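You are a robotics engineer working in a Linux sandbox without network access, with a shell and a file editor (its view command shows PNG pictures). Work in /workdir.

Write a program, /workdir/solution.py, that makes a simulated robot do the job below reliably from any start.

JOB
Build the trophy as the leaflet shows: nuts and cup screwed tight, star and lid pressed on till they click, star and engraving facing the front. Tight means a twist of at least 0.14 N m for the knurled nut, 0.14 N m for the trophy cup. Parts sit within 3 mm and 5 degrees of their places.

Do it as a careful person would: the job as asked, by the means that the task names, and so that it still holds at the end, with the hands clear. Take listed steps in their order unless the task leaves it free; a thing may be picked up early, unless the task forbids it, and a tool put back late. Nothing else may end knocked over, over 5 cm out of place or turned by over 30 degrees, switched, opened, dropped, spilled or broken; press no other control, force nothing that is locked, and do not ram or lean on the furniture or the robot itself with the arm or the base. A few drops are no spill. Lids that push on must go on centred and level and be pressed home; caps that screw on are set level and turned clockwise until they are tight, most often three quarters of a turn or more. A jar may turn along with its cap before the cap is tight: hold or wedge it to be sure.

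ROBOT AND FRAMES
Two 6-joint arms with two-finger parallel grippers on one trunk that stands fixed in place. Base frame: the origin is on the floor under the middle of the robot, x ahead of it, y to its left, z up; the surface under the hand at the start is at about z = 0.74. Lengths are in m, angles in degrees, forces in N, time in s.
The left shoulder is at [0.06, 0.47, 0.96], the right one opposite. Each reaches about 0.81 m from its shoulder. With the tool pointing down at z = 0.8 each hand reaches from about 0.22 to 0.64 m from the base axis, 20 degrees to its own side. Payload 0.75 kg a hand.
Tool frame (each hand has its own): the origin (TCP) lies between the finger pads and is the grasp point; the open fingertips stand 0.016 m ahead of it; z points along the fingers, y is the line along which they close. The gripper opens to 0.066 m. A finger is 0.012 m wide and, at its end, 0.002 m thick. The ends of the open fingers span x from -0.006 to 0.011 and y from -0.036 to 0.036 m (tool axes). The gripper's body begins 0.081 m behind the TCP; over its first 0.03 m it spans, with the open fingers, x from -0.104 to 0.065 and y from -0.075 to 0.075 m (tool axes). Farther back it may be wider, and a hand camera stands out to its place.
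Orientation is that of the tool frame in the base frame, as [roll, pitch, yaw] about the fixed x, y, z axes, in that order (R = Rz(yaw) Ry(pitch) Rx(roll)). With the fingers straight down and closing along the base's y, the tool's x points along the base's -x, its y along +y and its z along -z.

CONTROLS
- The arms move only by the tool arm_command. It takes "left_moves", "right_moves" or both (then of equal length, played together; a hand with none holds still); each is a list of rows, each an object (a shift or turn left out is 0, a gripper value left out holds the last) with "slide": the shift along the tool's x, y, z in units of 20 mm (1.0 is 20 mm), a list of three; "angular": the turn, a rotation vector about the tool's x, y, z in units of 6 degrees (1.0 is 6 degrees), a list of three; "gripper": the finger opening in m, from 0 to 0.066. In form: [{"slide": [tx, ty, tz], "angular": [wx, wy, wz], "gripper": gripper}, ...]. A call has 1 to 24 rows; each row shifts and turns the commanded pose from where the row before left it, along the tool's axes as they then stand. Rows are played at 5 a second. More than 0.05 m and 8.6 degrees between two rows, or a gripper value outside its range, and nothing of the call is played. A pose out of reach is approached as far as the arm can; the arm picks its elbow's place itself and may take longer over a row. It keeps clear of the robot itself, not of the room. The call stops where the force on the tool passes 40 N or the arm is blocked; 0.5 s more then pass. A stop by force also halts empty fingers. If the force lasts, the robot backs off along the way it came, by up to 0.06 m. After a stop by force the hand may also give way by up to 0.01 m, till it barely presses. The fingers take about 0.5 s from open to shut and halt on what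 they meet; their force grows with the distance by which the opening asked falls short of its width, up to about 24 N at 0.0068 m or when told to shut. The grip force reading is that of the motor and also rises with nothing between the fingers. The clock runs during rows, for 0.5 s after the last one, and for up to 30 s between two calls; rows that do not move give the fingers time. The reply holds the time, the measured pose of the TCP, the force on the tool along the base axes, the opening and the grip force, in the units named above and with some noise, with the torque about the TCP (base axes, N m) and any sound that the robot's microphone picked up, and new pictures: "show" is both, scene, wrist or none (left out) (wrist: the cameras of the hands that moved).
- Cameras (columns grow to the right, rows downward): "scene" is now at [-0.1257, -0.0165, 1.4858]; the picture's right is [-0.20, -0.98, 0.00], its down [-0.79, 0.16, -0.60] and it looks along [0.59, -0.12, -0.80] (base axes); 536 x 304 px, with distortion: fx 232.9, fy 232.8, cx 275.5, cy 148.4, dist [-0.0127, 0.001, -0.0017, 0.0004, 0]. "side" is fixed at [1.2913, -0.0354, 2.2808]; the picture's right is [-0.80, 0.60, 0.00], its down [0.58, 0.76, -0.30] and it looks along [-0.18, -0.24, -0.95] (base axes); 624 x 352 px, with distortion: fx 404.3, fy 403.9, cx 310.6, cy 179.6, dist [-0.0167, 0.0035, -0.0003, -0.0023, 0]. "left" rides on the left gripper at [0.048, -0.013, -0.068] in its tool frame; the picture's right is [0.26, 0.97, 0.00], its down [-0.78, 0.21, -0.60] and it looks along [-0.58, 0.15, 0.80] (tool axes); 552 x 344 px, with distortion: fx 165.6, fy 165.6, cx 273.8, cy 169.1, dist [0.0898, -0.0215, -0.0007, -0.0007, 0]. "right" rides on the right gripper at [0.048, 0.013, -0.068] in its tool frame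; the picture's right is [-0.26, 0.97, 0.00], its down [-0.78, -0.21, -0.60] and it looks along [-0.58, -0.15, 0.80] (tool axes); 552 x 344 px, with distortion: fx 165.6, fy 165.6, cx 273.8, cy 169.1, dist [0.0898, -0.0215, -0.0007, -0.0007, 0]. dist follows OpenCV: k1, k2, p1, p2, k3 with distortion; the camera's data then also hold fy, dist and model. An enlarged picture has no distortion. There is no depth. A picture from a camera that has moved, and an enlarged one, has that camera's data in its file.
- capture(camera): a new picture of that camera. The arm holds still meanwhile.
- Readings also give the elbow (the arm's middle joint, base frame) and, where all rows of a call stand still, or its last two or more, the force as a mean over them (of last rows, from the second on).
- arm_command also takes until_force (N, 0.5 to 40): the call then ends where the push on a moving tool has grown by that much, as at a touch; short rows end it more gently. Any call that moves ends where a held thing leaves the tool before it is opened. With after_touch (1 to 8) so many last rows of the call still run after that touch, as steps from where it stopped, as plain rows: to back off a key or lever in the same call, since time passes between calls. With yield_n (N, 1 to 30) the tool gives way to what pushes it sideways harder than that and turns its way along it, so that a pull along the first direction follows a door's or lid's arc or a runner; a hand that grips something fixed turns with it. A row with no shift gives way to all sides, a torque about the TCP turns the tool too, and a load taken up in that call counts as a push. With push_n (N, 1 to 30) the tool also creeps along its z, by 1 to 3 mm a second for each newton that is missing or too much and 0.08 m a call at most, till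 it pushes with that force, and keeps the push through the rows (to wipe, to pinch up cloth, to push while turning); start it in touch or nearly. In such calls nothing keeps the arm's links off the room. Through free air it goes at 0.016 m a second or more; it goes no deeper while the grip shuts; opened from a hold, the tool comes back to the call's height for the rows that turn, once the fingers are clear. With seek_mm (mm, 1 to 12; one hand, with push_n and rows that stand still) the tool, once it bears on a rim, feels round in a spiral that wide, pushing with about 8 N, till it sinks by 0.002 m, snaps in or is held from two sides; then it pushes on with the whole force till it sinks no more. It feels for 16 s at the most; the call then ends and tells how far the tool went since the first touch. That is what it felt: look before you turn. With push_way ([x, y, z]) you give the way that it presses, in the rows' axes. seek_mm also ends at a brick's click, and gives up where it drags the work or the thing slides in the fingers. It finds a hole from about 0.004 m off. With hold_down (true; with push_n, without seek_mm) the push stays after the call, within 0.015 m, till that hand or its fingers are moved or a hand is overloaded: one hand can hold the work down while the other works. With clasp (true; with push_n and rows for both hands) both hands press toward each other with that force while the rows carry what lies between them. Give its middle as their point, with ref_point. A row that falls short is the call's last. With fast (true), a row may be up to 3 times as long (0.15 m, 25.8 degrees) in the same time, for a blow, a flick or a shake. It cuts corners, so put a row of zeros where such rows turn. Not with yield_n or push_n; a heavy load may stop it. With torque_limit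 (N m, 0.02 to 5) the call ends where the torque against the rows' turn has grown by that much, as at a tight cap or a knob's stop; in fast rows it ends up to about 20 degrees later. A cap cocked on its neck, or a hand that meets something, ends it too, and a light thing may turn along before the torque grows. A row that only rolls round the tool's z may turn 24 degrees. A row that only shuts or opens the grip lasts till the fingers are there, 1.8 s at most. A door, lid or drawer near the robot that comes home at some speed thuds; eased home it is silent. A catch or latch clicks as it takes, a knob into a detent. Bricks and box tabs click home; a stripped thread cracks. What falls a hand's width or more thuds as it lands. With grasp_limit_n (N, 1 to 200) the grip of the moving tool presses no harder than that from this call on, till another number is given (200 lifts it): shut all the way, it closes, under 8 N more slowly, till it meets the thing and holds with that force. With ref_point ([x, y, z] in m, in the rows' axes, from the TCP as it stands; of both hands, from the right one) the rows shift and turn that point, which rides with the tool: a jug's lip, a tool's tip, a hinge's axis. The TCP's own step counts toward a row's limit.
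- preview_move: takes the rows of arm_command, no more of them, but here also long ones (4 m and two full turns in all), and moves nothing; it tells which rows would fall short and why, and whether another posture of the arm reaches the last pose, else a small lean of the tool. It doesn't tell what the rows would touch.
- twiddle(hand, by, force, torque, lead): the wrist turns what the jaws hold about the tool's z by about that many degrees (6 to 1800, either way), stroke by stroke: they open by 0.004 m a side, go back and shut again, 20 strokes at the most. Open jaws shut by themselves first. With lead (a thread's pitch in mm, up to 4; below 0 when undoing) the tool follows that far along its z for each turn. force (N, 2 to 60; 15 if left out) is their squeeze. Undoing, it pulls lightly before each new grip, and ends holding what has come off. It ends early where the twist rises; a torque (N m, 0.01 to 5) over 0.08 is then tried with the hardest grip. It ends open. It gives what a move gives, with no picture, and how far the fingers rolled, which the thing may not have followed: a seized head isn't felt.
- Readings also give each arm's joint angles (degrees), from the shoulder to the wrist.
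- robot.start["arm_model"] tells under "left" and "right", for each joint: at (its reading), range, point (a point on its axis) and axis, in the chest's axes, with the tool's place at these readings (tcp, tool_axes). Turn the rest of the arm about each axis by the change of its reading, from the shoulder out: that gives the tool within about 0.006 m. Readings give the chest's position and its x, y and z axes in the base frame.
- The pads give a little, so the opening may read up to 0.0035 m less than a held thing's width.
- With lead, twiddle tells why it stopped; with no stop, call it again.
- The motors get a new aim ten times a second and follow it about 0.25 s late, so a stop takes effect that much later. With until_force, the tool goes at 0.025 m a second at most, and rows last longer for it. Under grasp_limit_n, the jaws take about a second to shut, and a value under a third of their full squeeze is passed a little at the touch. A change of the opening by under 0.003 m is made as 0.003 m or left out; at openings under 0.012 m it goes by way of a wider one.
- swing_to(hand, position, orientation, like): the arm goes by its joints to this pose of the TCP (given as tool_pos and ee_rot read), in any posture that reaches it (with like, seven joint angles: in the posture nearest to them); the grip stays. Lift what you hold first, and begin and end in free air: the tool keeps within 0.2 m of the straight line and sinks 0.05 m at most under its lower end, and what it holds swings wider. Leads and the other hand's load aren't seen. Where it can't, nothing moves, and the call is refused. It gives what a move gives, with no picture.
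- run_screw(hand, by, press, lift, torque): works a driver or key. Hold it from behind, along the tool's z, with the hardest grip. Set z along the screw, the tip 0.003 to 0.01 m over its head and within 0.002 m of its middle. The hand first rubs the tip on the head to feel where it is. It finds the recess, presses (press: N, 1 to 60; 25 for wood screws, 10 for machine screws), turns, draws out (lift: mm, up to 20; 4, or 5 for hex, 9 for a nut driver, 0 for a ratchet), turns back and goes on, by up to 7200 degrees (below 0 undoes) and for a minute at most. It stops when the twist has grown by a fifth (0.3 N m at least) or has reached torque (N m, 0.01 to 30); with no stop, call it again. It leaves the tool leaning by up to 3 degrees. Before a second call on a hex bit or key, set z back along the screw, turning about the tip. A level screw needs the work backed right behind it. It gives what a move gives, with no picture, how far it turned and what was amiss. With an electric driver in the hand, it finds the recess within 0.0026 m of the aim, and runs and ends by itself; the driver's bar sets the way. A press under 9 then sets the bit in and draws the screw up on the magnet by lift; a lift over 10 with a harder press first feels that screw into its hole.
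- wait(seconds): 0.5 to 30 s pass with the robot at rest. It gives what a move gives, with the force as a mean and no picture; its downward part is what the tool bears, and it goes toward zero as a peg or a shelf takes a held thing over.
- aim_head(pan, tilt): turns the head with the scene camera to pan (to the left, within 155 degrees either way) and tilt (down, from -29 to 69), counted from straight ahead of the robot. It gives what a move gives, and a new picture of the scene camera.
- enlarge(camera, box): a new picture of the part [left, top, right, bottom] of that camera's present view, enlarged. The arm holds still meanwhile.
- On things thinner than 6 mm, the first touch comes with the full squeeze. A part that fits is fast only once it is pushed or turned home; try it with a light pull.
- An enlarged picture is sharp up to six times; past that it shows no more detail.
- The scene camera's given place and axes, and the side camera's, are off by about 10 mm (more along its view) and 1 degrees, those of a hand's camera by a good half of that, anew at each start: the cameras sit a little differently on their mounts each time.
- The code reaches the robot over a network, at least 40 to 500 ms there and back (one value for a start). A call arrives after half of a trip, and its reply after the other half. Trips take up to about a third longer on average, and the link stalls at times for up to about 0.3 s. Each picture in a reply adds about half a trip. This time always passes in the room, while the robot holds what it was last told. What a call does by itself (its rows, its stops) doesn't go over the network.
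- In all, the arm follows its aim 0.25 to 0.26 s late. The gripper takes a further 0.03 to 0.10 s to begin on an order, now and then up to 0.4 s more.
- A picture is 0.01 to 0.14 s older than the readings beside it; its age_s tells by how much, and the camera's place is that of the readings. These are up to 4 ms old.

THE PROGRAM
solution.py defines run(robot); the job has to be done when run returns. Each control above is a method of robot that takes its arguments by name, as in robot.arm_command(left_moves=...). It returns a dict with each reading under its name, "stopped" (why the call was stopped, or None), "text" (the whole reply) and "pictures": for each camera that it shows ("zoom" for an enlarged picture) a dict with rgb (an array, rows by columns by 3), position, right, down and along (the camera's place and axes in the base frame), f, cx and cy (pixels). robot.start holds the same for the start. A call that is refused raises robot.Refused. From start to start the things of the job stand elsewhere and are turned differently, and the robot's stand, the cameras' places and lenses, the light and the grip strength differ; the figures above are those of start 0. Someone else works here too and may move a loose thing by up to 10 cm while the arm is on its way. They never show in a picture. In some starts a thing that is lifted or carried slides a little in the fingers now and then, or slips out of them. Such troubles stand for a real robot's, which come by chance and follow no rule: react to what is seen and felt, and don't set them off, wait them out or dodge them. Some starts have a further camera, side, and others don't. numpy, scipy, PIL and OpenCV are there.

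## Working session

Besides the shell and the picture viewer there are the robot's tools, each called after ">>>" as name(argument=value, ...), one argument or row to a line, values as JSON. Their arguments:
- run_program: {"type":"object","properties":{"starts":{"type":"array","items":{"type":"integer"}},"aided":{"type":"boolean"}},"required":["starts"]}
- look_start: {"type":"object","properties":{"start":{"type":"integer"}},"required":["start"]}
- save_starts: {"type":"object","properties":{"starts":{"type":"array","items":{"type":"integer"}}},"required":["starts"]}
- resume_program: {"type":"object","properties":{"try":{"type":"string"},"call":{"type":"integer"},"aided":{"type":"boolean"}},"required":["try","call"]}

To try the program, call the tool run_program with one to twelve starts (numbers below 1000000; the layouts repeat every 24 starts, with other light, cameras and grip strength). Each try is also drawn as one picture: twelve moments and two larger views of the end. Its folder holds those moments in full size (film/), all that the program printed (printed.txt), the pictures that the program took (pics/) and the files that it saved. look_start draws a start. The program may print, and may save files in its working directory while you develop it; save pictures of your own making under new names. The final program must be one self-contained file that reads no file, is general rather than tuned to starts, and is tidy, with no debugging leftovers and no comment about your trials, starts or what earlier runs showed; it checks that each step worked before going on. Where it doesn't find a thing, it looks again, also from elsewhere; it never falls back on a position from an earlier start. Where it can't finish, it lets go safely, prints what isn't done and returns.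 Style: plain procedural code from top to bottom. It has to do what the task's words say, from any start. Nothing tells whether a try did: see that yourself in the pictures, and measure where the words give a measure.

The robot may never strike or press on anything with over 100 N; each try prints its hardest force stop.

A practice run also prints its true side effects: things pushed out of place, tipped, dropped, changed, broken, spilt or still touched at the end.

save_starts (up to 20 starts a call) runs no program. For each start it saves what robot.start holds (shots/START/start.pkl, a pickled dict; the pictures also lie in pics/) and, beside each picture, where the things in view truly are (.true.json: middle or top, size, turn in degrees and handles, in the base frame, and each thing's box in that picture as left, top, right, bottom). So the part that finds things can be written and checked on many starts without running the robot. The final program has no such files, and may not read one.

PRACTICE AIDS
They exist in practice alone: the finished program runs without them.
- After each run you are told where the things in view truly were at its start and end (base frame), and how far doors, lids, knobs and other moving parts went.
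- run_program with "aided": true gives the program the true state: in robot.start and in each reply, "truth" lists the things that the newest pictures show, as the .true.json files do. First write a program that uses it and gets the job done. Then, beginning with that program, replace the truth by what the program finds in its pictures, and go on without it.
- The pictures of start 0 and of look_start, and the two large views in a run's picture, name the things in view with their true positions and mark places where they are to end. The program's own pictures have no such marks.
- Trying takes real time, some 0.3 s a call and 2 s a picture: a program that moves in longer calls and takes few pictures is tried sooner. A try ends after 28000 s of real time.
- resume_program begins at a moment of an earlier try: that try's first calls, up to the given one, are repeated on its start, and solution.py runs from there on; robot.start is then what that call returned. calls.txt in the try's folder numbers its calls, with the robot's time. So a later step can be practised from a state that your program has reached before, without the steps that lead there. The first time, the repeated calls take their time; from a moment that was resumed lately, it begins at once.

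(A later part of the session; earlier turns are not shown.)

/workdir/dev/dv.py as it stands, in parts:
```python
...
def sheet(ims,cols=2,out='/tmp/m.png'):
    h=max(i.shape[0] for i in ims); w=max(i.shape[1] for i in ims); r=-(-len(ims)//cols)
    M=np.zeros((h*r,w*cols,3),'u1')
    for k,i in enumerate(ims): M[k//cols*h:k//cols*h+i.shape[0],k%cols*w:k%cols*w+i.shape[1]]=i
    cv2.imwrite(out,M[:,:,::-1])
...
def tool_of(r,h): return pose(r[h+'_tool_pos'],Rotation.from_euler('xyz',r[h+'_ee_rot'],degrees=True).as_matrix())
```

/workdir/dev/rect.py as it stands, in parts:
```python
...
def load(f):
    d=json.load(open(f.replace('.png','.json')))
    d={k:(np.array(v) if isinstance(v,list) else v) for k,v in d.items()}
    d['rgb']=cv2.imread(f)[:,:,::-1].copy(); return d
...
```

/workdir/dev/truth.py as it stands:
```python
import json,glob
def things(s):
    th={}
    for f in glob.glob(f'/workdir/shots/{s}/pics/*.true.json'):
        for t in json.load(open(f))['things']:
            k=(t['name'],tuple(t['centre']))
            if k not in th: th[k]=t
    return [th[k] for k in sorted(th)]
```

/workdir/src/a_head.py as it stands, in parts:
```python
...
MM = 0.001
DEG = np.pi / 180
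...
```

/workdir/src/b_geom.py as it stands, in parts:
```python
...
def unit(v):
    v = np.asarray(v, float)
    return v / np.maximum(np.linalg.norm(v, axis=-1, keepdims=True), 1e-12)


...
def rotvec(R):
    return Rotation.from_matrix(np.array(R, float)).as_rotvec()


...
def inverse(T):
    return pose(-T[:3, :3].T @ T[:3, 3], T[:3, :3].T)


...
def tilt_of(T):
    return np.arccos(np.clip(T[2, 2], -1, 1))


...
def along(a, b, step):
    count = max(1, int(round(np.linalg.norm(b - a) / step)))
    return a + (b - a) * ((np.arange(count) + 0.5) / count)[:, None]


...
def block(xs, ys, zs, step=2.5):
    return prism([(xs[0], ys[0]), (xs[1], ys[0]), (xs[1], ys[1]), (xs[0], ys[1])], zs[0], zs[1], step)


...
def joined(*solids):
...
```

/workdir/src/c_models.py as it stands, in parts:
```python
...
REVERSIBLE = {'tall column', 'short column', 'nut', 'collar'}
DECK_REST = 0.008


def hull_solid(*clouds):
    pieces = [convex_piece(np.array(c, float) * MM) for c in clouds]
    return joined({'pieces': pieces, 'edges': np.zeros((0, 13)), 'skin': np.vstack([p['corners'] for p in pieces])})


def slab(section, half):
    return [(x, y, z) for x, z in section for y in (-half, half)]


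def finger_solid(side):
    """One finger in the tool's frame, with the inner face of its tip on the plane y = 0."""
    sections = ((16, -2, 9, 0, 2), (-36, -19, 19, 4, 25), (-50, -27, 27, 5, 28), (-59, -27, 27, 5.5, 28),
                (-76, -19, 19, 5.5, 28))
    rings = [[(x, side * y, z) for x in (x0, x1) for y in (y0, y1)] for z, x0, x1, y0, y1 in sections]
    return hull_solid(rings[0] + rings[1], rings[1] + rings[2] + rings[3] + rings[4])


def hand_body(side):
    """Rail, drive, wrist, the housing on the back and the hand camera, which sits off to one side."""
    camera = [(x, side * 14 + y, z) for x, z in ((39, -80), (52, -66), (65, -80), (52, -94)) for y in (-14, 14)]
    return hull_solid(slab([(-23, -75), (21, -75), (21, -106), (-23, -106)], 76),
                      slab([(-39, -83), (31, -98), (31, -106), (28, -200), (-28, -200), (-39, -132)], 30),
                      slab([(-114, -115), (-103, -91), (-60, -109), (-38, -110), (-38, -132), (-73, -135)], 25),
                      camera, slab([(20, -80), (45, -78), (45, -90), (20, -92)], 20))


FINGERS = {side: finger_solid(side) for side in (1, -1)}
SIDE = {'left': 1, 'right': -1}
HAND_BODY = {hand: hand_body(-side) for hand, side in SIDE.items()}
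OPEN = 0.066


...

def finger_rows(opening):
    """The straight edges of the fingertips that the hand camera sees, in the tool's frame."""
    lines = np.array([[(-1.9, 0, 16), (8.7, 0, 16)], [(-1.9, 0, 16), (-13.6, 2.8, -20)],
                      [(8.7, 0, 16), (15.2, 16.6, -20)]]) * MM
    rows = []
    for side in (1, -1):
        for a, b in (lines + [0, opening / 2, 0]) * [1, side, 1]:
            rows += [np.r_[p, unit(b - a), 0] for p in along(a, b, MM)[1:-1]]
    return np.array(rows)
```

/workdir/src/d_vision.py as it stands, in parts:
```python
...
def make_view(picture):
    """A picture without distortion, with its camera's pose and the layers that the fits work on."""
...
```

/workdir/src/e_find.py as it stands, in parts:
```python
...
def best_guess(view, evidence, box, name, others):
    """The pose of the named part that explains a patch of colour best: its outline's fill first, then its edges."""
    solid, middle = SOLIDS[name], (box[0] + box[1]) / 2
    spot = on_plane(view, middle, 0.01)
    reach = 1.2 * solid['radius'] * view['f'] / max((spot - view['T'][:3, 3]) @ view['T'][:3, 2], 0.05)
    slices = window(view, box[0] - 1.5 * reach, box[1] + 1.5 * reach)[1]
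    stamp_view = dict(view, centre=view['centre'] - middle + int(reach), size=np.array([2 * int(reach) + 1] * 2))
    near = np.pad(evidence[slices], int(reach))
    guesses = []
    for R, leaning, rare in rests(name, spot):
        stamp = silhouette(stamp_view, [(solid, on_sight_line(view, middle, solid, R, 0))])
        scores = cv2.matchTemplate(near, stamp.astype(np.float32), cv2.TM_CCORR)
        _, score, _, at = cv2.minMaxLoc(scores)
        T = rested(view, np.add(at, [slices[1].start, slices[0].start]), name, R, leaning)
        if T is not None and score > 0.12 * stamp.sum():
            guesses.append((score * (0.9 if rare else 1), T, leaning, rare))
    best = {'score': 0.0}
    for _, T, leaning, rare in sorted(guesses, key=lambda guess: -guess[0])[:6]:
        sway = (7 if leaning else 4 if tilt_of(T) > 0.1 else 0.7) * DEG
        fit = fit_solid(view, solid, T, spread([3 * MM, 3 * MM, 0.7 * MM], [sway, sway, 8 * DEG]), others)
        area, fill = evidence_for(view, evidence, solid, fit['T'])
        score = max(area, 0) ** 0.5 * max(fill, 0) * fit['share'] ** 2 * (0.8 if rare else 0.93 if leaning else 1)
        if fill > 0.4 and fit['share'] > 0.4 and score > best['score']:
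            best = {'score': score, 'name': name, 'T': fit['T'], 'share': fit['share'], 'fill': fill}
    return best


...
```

```bash
cd /workdir; python3 - <<'E'
import sys; sys.path.insert(0,'dev')
from dv import *
D=pickle.load(open('runs/009_start11/log.pkl','rb'))
st=D['start']; print(st.keys())
ims=[]
for hh,r,pic,z in D['views'][:24:4]:
    c=inverse(tool_of(r,hh))@make_view(z)['T']
    print(hh, {k:v for k,v in z.items() if k!='rgb'}, c[:3,3]*1000, rotvec(c[:3,:3])/DEG); ims.append(z['rgb'])
print({k:v for k,v in D['views'][0][1].items() if k not in('pictures',)})
sheet(ims,3)
D=pickle.load(open('runs/010_start5/log.pkl','rb')); print([(p['f'],p['cx'],p['cy'],p['along']) for p in D['scene'][:4]])
E
ls /tmp/kin.pkl && python3 dev/m6.py | tail -22; cat dev/m5.py | head -40; head -20 runs/011_start0/calls.txt; ls runs/011_start0 runs/010_start5/pics; df -h /workdir | tail -1
```

```text
dict_keys(['stopped', 'text', 'clock', 'left_tool_pos', 'left_ee_rot', 'left_ft_force', 'left_ft_torque', 'left_grip_width', 'left_finger_force', 'left_joint angles', 'left_elbow', 'right_tool_pos', 'right_ee_rot', 'right_ft_force', 'right_ft_torque', 'right_grip_width', 'right_finger_force', 'right_joint angles', 'right_elbow', 'chest position', 'chest axes', 'head pan, tilt', 'truth', 'arm_model'])
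right {'position': array([ 0.37, -0.02,  1.02]), 'right': array([0.04, 1.  , 0.06]), 'down': array([ 0.66, -0.07,  0.75]), 'along': array([ 0.75,  0.01, -0.66]), 'f': 312.0, 'cx': 271.8, 'cy': 266.0, 'age_s': 0.041} [ 47.1   12.64 -67.33] [-25.65 -33.48 100.79]
right {'position': array([ 0.46, -0.11,  1.02]), 'right': array([-0.75,  0.66,  0.06]), 'down': array([0.47, 0.47, 0.75]), 'along': array([ 0.47,  0.58, -0.66]), 'f': 312.0, 'cx': 271.8, 'cy': 266.0, 'age_s': 0.045} [ 47.08  12.4  -67.11] [-25.51 -33.46 100.78]
right {'position': array([ 0.37, -0.04,  1.01]), 'right': array([-0.14,  0.99,  0.03]), 'down': array([0.73, 0.08, 0.68]), 'along': array([ 0.67,  0.12, -0.73]), 'f': 312.0, 'cx': 271.8, 'cy': 266.0, 'age_s': 0.033} [ 47.06  12.69 -67.45] [-25.61 -33.54 100.8 ]
left {'position': array([0.36, 0.12, 1.02]), 'right': array([0.69, 0.73, 0.01]), 'down': array([ 0.59, -0.56,  0.58]), 'along': array([ 0.43, -0.39, -0.81]), 'f': 312.0, 'cx': 271.8, 'cy': 266.0, 'age_s': 0.041} [ 47.7  -13.11 -67.5 ] [-31.24 -24.09  72.49]
left {'position': array([0.44, 0.12, 1.02]), 'right': array([ 0.76,  0.65, -0.06]), 'down': array([ 0.45, -0.46,  0.77]), 'along': array([ 0.47, -0.61, -0.64]), 'f': 312.0, 'cx': 271.8, 'cy': 266.0, 'age_s': 0.034} [ 47.69 -12.95 -67.19] [-31.18 -24.08  72.51]
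left {'position': array([0.38, 0.05, 1.01]), 'right': array([ 0.14,  0.99, -0.02]), 'down': array([ 0.74, -0.09,  0.66]), 'along': array([ 0.65, -0.11, -0.75]), 'f': 312.0, 'cx': 271.8, 'cy': 266.0, 'age_s': 0.042} [ 48.26 -12.97 -67.39] [-31.09 -24.07  72.41]
{'stopped': None, 'text': "clock: 230.3\nleft_tool_pos: [0.2773, 0.5211, 1.0497]\nleft_ee_rot: [-179.0, 0.5, -179.7]\nleft_ft_force: [-0.2, -0.6, 0.7]\nleft_mean force: [0.17, -0.16, 0.15]\nleft_ft_torque: [0.0, 0.0, 0.0]\nleft_grip_width: 0.0659\nleft_finger_force: 0.1\nleft_joint angles: [-14.2, -25.9, 0.0, 117.1, 1.1, 88.6, -14.0]\nleft_elbow: [-0.0151, 0.4512, 1.2561]\nright_tool_pos: [0.4297, -0.0155, 0.9631]\nright_ee_rot: [179.7, 12.6, -168.0]\nright_ft_force: [-15.6, -20.9, -5.5]\nright_mean force: [-15.88, -22.64, -6.53]\nright_ft_torque: [0.31, -0.1, 0.08]\nright_grip_width: 0.0659\nright_finger_force: 0.0\nright_joint angles: [53.6, 44.6, 0.0, 40.4, -8.1, 85.4, 41.5]\nright_elbow: [0.2099, -0.2658, 1.1321]\nright joints allow a turn about the tool's z of: [130.0, -210.0]\nchest position: [-0.0, -0.0001, 0.9599]\nchest axes: [[1.0, 0.0, 0.0], [0.0, 1.0, 0.0], [0.0, 0.0, 1.0]]\nhead pan, tilt: [9.9, 51.1]", 'clock': 230.3, 'left_tool_pos': [0.2773, 0.5211, 1.0497], 'left_ee_rot': [-179.0, 0.5, -179.7], 'left_ft_force': [-0.2, -0.6, 0.7], 'left_mean force': [0.17, -0.16, 0.15], 'left_ft_torque': [0.0, 0.0, 0.0], 'left_grip_width': 0.0659, 'left_finger_force': 0.1, 'left_joint angles': [-14.2, -25.9, 0.0, 117.1, 1.1, 88.6, -14.0], 'left_elbow': [-0.0151, 0.4512, 1.2561], 'right_tool_pos': [0.4297, -0.0155, 0.9631], 'right_ee_rot': [179.7, 12.6, -168.0], 'right_ft_force': [-15.6, -20.9, -5.5], 'right_mean force': [-15.88, -22.64, -6.53], 'right_ft_torque': [0.31, -0.1, 0.08], 'right_grip_width': 0.0659, 'right_finger_force':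 0.0, 'right_joint angles': [53.6, 44.6, 0.0, 40.4, -8.1, 85.4, 41.5], 'right_elbow': [0.2099, -0.2658, 1.1321], "right joints allow a turn about the tool's z of": [130.0, -210.0], 'chest position': [-0.0, -0.0001, 0.9599], 'chest axes': [[1.0, 0.0, 0.0], [0.0, 1.0, 0.0], [0.0, 0.0, 1.0]], 'head pan, tilt': [9.9, 51.1], 'truth': [{'name': 'wide column foot', 'centre': [0.318, 0.087, 0.746], 'size': [0.046, 0.044, 0.012], 'yaw': 115.0, 'tilt': 0, 'foot_top_z': [0.74, 0.752]}, {'name': 'tall column', 'centre': [0.41, 0.166, 0.787], 'size': [0.034, 0.032, 0.07], 'yaw': 126.0, 'tilt': 0, 'foot_top_z': [0.752, 0.822]}, {'name': 'wide column foot', 'centre': [0.611, 0.036, 0.758], 'size': [0.046, 0.044, 0.012], 'yaw': -91.0, 'tilt': 0, 'foot_top_z': [0.752, 0.764]}, {'name': 'tall column', 'centre': [0.372, -0.269, 0.775], 'size': [0.034, 0.032, 0.07], 'yaw': 107.0, 'tilt': 0, 'foot_top_z': [0.74, 0.81]}, {'name': 'upper deck', 'centre': [0.64, 0.275, 0.799], 'size': [0.156, 0.052, 0.078], 'yaw': -90.0, 'tilt': 0, 'foot_top_z': [0.76, 0.838]}, {'name': 'small riser', 'centre': [0.455, -0.398, 0.759], 'size': [0.036, 0.034, 0.014], 'yaw': 133.0, 'tilt': 0, 'foot_top_z': [0.752, 0.766]}, {'name': 'short column', 'centre': [0.361, -0.099, 0.756], 'size': [0.026, 0.025, 0.032], 'yaw': -17.0, 'tilt': 0, 'foot_top_z': [0.74, 0.772]}, {'name': 'flat collar', 'centre': [0.556, -0.412, 0.756], 'size': [0.038, 0.036, 0.008], 'yaw': -115.0, 'tilt': 0, 'foot_top_z': [0.752, 0.76]}, {'name': 'engraved plate', 'centre': [0.545, 0.285, 0.768], 'size': [0.08, 0.004, 0.032], 'yaw': -90.0, 'tilt': 0, 'foot_top_z': [0.752, 0.784]}, {'name': 'knurled nut', 'centre': [0.45, 0.235, 0.758], 'size': [0.024, 0.023, 0.013], 'yaw': -90.0, 'tilt': 0, 'foot_top_z': [0.752, 0.765]}, {'name': 'knurled nut',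 'centre': [0.431, -0.284, 0.758], 'size': [0.024, 0.023, 0.013], 'yaw': 80.0, 'tilt': 0, 'foot_top_z': [0.752, 0.765]}, {'name': 'star ornament', 'centre': [0.638, 0.119, 0.761], 'size': [0.04, 0.025, 0.061], 'yaw': 171.0, 'tilt': 100, 'foot_top_z': [0.743, 0.779]}, {'name': 'trophy cup', 'centre': [0.656, -0.229, 0.776], 'size': [0.054, 0.054, 0.066], 'yaw': -123.0, 'tilt': 78, 'foot_top_z': [0.742, 0.809]}, {'name': 'trophy lid', 'centre': [0.645, -0.325, 0.771], 'size': [0.056, 0.055, 0.039], 'yaw': -90.0, 'tilt': 0, 'foot_top_z': [0.752, 0.791]}, {'name': 'trophy base', 'centre': [0.51, -0.015, 0.821], 'size': [0.17, 0.11, 0.137], 'yaw': -90.0, 'tilt': 0, 'foot_top_z': [0.752, 0.889]}, {'name': 'red job board', 'centre': [0.655, -0.015, 0.75], 'size': [0.86, 0.53, 0.02], 'yaw': -90.0, 'tilt': 0, 'foot_top_z': [0.74, 0.76]}]}
[(213.0, 275.5, 148.4, array([ 0.67,  0.  , -0.74])), (396.9, 281.5, 140.0, array([ 0.67,  0.  , -0.74])), (994.0, -77.0, -2.9, array([ 0.67,  0.  , -0.74])), (997.9, 303.5, -2.9, array([ 0.67,  0.  , -0.74]))]
/tmp/kin.pkl
   (9, 'left') rms [0.39 0.48 0.36 0.1  0.1  0.04] max [0.8 1.  0.7 0.2 0.2 0.1] 
   (9, 'right') rms [0.33 0.52 0.34 0.07 0.08 0.04] max [0.6 0.8 0.7 0.1 0.2 0.1] 
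['off', 'tool', 'base']
   (2, 'left') rms [0.32 0.39 0.29 0.1  0.11 0.06] max [0.6 0.9 0.7 0.3 0.3 0.1] 
   (2, 'right') rms [0.3  0.51 0.17 0.04 0.03 0.02] max [0.7 1.2 0.4 0.1 0.1 0. ] 
   (9, 'left') rms [0.32 0.28 0.32 0.05 0.09 0.03] max [0.8 0.6 0.6 0.1 0.2 0.1] 
   (9, 'right') rms [0.17 0.17 0.2  0.03 0.04 0.03] max [0.4 0.3 0.5 0.  0.1 0.1] 
['off', 'tool', 'grav']
   (2, 'left') rms [0.88 1.89 0.63 0.31 0.18 0.09] max [2.6 3.5 1.4 0.7 0.4 0.1] 
   (2, 'right') rms [0.46 0.98 0.38 0.1  0.11 0.04] max [0.9 1.9 1.2 0.2 0.2 0.1] 
   (9, 'left') rms [0.41 0.49 0.34 0.09 0.08 0.03] max [0.8 1.  0.6 0.1 0.2 0.1] 
   (9, 'right') rms [0.3  0.52 0.25 0.06 0.09 0.05] max [0.6 0.9 0.5 0.1 0.2 0.1] 
['off', 'tool', 'base', 'grav']
   (2, 'left') rms [0.33 0.39 0.26 0.1  0.1  0.07] max [0.6 0.9 0.5 0.3 0.2 0.1] [-0.1 -0.2  0.1  0.3  1.4  0.6  1.8 -0.2 -1.4 -0.2 -0.6  0.2  1.2  0.1 -0.2 -0.   0.8 -0.   0.1 -0.1 -0.2]
   (2, 'right') rms [0.23 0.55 0.2  0.06 0.07 0.04] max [0.5 1.4 0.5 0.1 0.1 0.1] [-0.2 -0.1  0.   0.7 -1.1  0.5  3.5  3.5 -4.4  0.6 -0.8  0.1 -0.5 -0.1  0.5  0.1 -0.2 -0.  -0.   0.3  0.5]
   (9, 'left') rms [0.31 0.25 0.32 0.06 0.09 0.03] max [0.8 0.5 0.6 0.1 0.2 0.1] [-0.2 -0.2 -0.3  0.6  0.4  1.7 -0.1 -0.3 -0.4 -0.6 -0.8  0.5  0.3 -0.1 -0.1  0.3  0.8 -0.   0.   0.3 -0.4]
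   (9, 'right') rms [0.16 0.17 0.22 0.03 0.04 0.03] max [0.4 0.3 0.5 0.1 0.1 0.1] [ 0.2  0.  -0.1 -0.7 -0.5  0.   0.5  0.5 -0.5  0.3 -0.9  0.  -0.4  0.2 -0.  -0.5 -0.1  0.   0.   0.  -0.1]
['off', 'tool', 'base', 'grav', 'len', 'gain']
   (2, 'left') rms [0.33 0.36 0.25 0.1  0.1  0.08] max [0.6 0.8 0.4 0.3 0.3 0.1] 
   (2, 'right') rms [0.26 0.41 0.2  0.1  0.09 0.05] max [0.5 1.2 0.5 0.2 0.2 0.1] 
   (9, 'left') rms [0.31 0.24 0.34 0.06 0.08 0.05] max [0.8 0.5 0.6 0.1 0.2 0.1] 
   (9, 'right') rms [0.17 0.17 0.21 0.02 0.04 0.03] max [0.4 0.3 0.5 0.  0.1 0.1] 
from dv import *
from truth import things
res={}
for run,s in (('008_start2',2),('008_start9',9)):
    D=pickle.load(open(f'runs/{run}/log.pkl','rb'))
    th={NAMES.get(t['name']):t for t in things(s)}
    b=np.array(th['base']['centre']); mat=pose([b[0]+.145,b[1],MAT_Z])
    bodies=[(SOLIDS[NAMES[t['name']]],pose([*t['centre'][:2],t['foot_top_z'][0]])) for t in things(s) if t['tilt']==0 and t['name'] in NAMES]
    deck=[x for x in bodies if x[0] is SOLIDS['deck']]
    for h in ('left','right'):
        arm=arm_geometry(D['start'],h); V=[(r,make_view(z)) for hh,r,pic,z in D['views'] if hh==h]
        loc=[corrected(v,inverse(read_tool(r,h))) for r,v in V[:5]]
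        f=search_pose(loc,lambda v,T:finger_rows(OPEN),np.eye(4),spread(.005,.5*DEG),loc[0]['T'][:3,3]); M=f['T']
        print(run,h,'mount',d6(M,np.eye(4)),f['share'].round(2),{k:np.round(v,4) for k,v in arm.items() if k in('upper','fore','tool','crook')})
        out=[]
        for r,v in V:
            T=read_tool(r,h); q=read_joints(arm,r)
            v=corrected(v,T@inverse(M)@inverse(T)); v['screens']=fingers_at(T,OPEN)
            t=time.time()
            f=register([v],mat,bodies,deck,spread(.007,2.5*DEG),T[:3,3],4000)
            TT=f['correction']@T; qq=solve_joints(arm,TT,q[4]<0)[0]
            print('  q',(q/DEG).round(0),'fk',abs(d6(forward(arm,q)[0],T)).max().round(1),'err',d6(TT,T).round(1),'dq',((qq-q)/DEG).round(1),f['share'].round(2),f['count'],round(time.time()-t,1))
            out.append((r,T,TT,f))
        res[(s,h)]=(arm,out)
pickle.dump(res,open('/tmp/kin.pkl','wb'))
1 2.0 s arm_command
2 3.1 s wait
3 4.2 s wait
4 5.3 s wait
5 6.4 s wait
6 7.5 s wait
7 8.3 s arm_command
8 9.2 s arm_command
9 10.0 s arm_command
10 10.8 s arm_command
11 11.6 s arm_command
12 17.2 s wait
13 18.1 s arm_command
14 18.9 s arm_command
15 19.7 s arm_command
16 20.5 s arm_command
17 21.3 s arm_command
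18 22.1 s arm_command
19 23.0 s arm_command
20 23.8 s arm_command
runs/010_start5/pics:
000_left.json
000_left.png
000_right.json
000_right.png
000_scene.json
000_scene.png
000_side.json
000_side.png
002_scene.json
002_scene.png
003_zoom.json
003_zoom.png
004_zoom.json
004_zoom.png
005_zoom.json
005_zoom.png
006_zoom.json
006_zoom.png
007_zoom.json
007_zoom.png
008_zoom.json
008_zoom.png
009_zoom.json
009_zoom.png

runs/011_start0:
calls.txt
film
film.png
pics
printed.txt
solution.py
/dev/vda        252G  1.8G   80G   3% /
```

View /tmp/m.png

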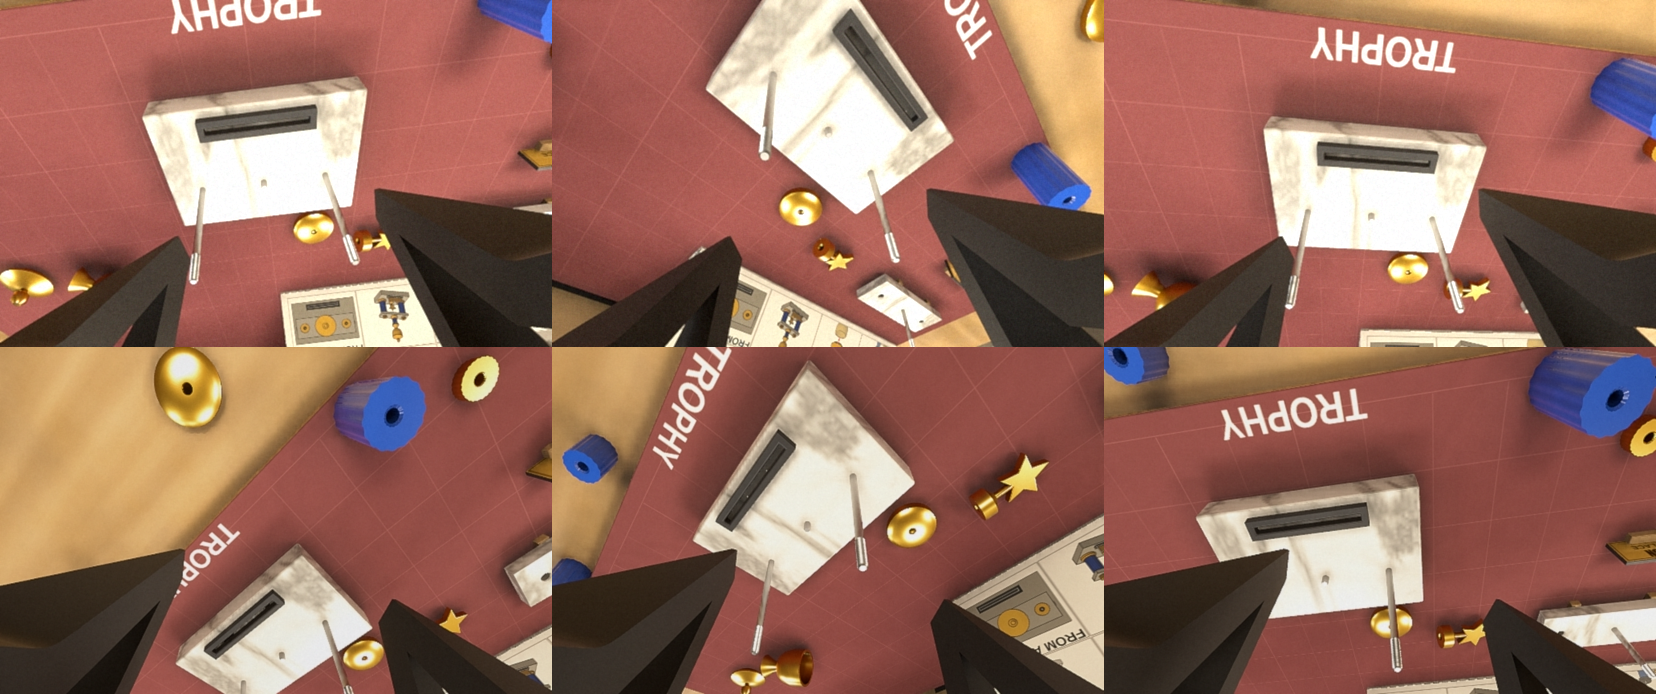

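```bash
cd /workdir; (timeout 500 python3 dev/m10.py > /tmp/m10.txt 2>&1 &) ; python3 - <<'E'
import re
p='src/c_models.py'; s=open(p).read()
old=s[s.index("def finger_solid(side):"):s.index("def hand_body(side):")]
new='''def finger_solid(side):
    """One finger in the tool's frame, with the inner face of its tip on the plane y = 0."""
    rings = [[(x, side * y, z) for x in (x0, x1) for y in (y0, y1)] for z, x0, x1, y0, y1 in FINGER_SECTIONS]
    return hull_solid(rings[0] + rings[1], rings[1] + rings[2] + rings[3] + rings[4])


'''
s=s.replace(old,new)
s=s.replace("FINGERS = {side:","""FINGER_SECTIONS = ((16, -1.9, 7.6, 0, 2.6), (-36, -20.5, 18.2, 5.2, 24.8), (-50, -27, 27, 5.2, 28),
                   (-59, -27, 27, 5.5, 28), (-76, -19, 19, 5.5, 28))
FINGERS = {side:""")
s=s.replace("OPEN = 0.066\n","FOREARM = hull_solid(slab([(-30, 25), (30, 25), (32, -280), (-32, -280)], 36))\nOPEN = 0.066\n")
s=s[:s.index("def finger_rows(opening):")]+'''def finger_rows(opening, eye):
    """The straight edges of the fingertips that show well from the eye, in the tool's frame."""
    rows = []
    for side in (1, -1):
        tip, root = ((np.array([[x0, y0, z], [x1, y0, z], [x1, y1, z]]) * MM + [0, opening / 2, 0]) * [1, side, 1]
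                     for z, x0, x1, y0, y1 in FINGER_SECTIONS[:2])
        root = tip + 0.68 * (root - tip)
        lines = [(tip[1], root[1]), (tip[2], root[2])]
        if side * np.cross(tip[1] - tip[0], root[0] - tip[0]) @ (eye - tip[0]) < 0:
            lines = [(tip[0], tip[1]), (tip[0], root[0]), (tip[2], root[2])]
        rows += [np.r_[p, unit(b - a), 0] for a, b in lines for p in along(a, b, 1.2 * MM)[1:-1]]
    return np.array(rows)


'''
s=s.replace("DECK_REST = 0.008\n","DECK_REST = 0.008\nPLATE_HOLDER = joined(block((-8, 8), (-24, 24), (0, 7)))\n")
open(p,'w').write(s)

p='src/e_find.py'; s=open(p).read()
s=s.replace('''            guesses.append((score * (0.9 if rare else 1), T, leaning, rare))
    best = {'score': 0.0}
    for _, T, leaning, rare in sorted(guesses, key=lambda guess: -guess[0])[:6]:
''','''            guesses.append((score * (0.9 if rare else 1), T, leaning, rare))
    guesses.sort(key=lambda guess: -guess[0])
    upright = [guess for guess in guesses[5:] if tilt_of(guess[1]) < 0.1]
    best = {'score': 0.0}
    for _, T, leaning, rare in guesses[:5] + upright[:1]:
''')
open(p,'w').write(s)
E
sleep 100; cat /tmp/m10.txt
```

```text
[-2.026, 7.587, 2.777, 0.352, 0.205, 0.098, 0.422, 0.105, -0.121, 0.132] 0.85 0.59 mean [-0.    0.33  0.83  0.44  0.15  1.1 ] sd [5.34 3.15 6.18 3.82 3.58 6.2 ]
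[-1.876, 7.605, 2.644, 0.357, 0.205, 0.098, 0.424, 0.104, -0.053, 0.027] 0.97 0.6 mean [0.   0.5  0.9  0.32 0.2  1.19] sd [5.39 3.12 6.26 3.77 3.49 6.22]
[-1.876, 7.611, 2.623, 0.357, 0.204, 0.098, 0.425, 0.104, -0.052, 0.021] 0.97 0.58 mean [0.   0.5  0.91 0.35 0.2  1.18] sd [5.38 3.12 6.26 3.81 3.48 6.22]
[-1.875, 7.611, 2.624, 0.357, 0.204, 0.098, 0.426, 0.104, -0.051, 0.02] 0.97 0.58 mean [0.   0.5  0.91 0.35 0.2  1.19] sd [5.39 3.11 6.25 3.81 3.46 6.21]
[[ -5.5   0.1   4.1   0.5  -5.5   2. ]
 [ -9.4  -0.4  14.2   0.6   4.1   1. ]
 [ -0.8   4.6   2.5  -0.9   5.1  10.2]
 [ -5.4   2.4   7.9  -4.3   1.   -0.4]
 [ -3.3   5.9   0.3   2.9 -15.4   0.5]
 [ -6.4   0.9   8.8   4.7  -2.5   8.5]]
[0.97 0.99 0.97 0.99 0.98 0.97 0.98 0.99 0.95 0.98 0.99 0.97 0.99 0.71 0.99 0.92 0.98 0.94 0.98 0.98 0.98 0.99 0.97 0.97 0.96 0.97 0.95 0.99 0.96 0.58 0.94 0.97 0.98
 0.96 0.98 0.99 0.97 0.99 0.99 0.96 0.88 0.87 0.85 0.78 0.79 0.85]
[ 2.28  3.72  3.73  4.37  4.54  5.02  5.12  5.26  5.26  5.27  5.31  5.7   5.96  6.05  6.15  6.33  6.78  6.82  6.83  6.95  6.95  7.48  8.13  8.29  8.29  8.44  9.23  9.25
  9.26  9.28  9.35  9.68  9.89  9.94 10.77 10.89 10.92 11.14 11.5  11.76 11.86 11.96 12.24 14.18 15.85 17.04]
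```

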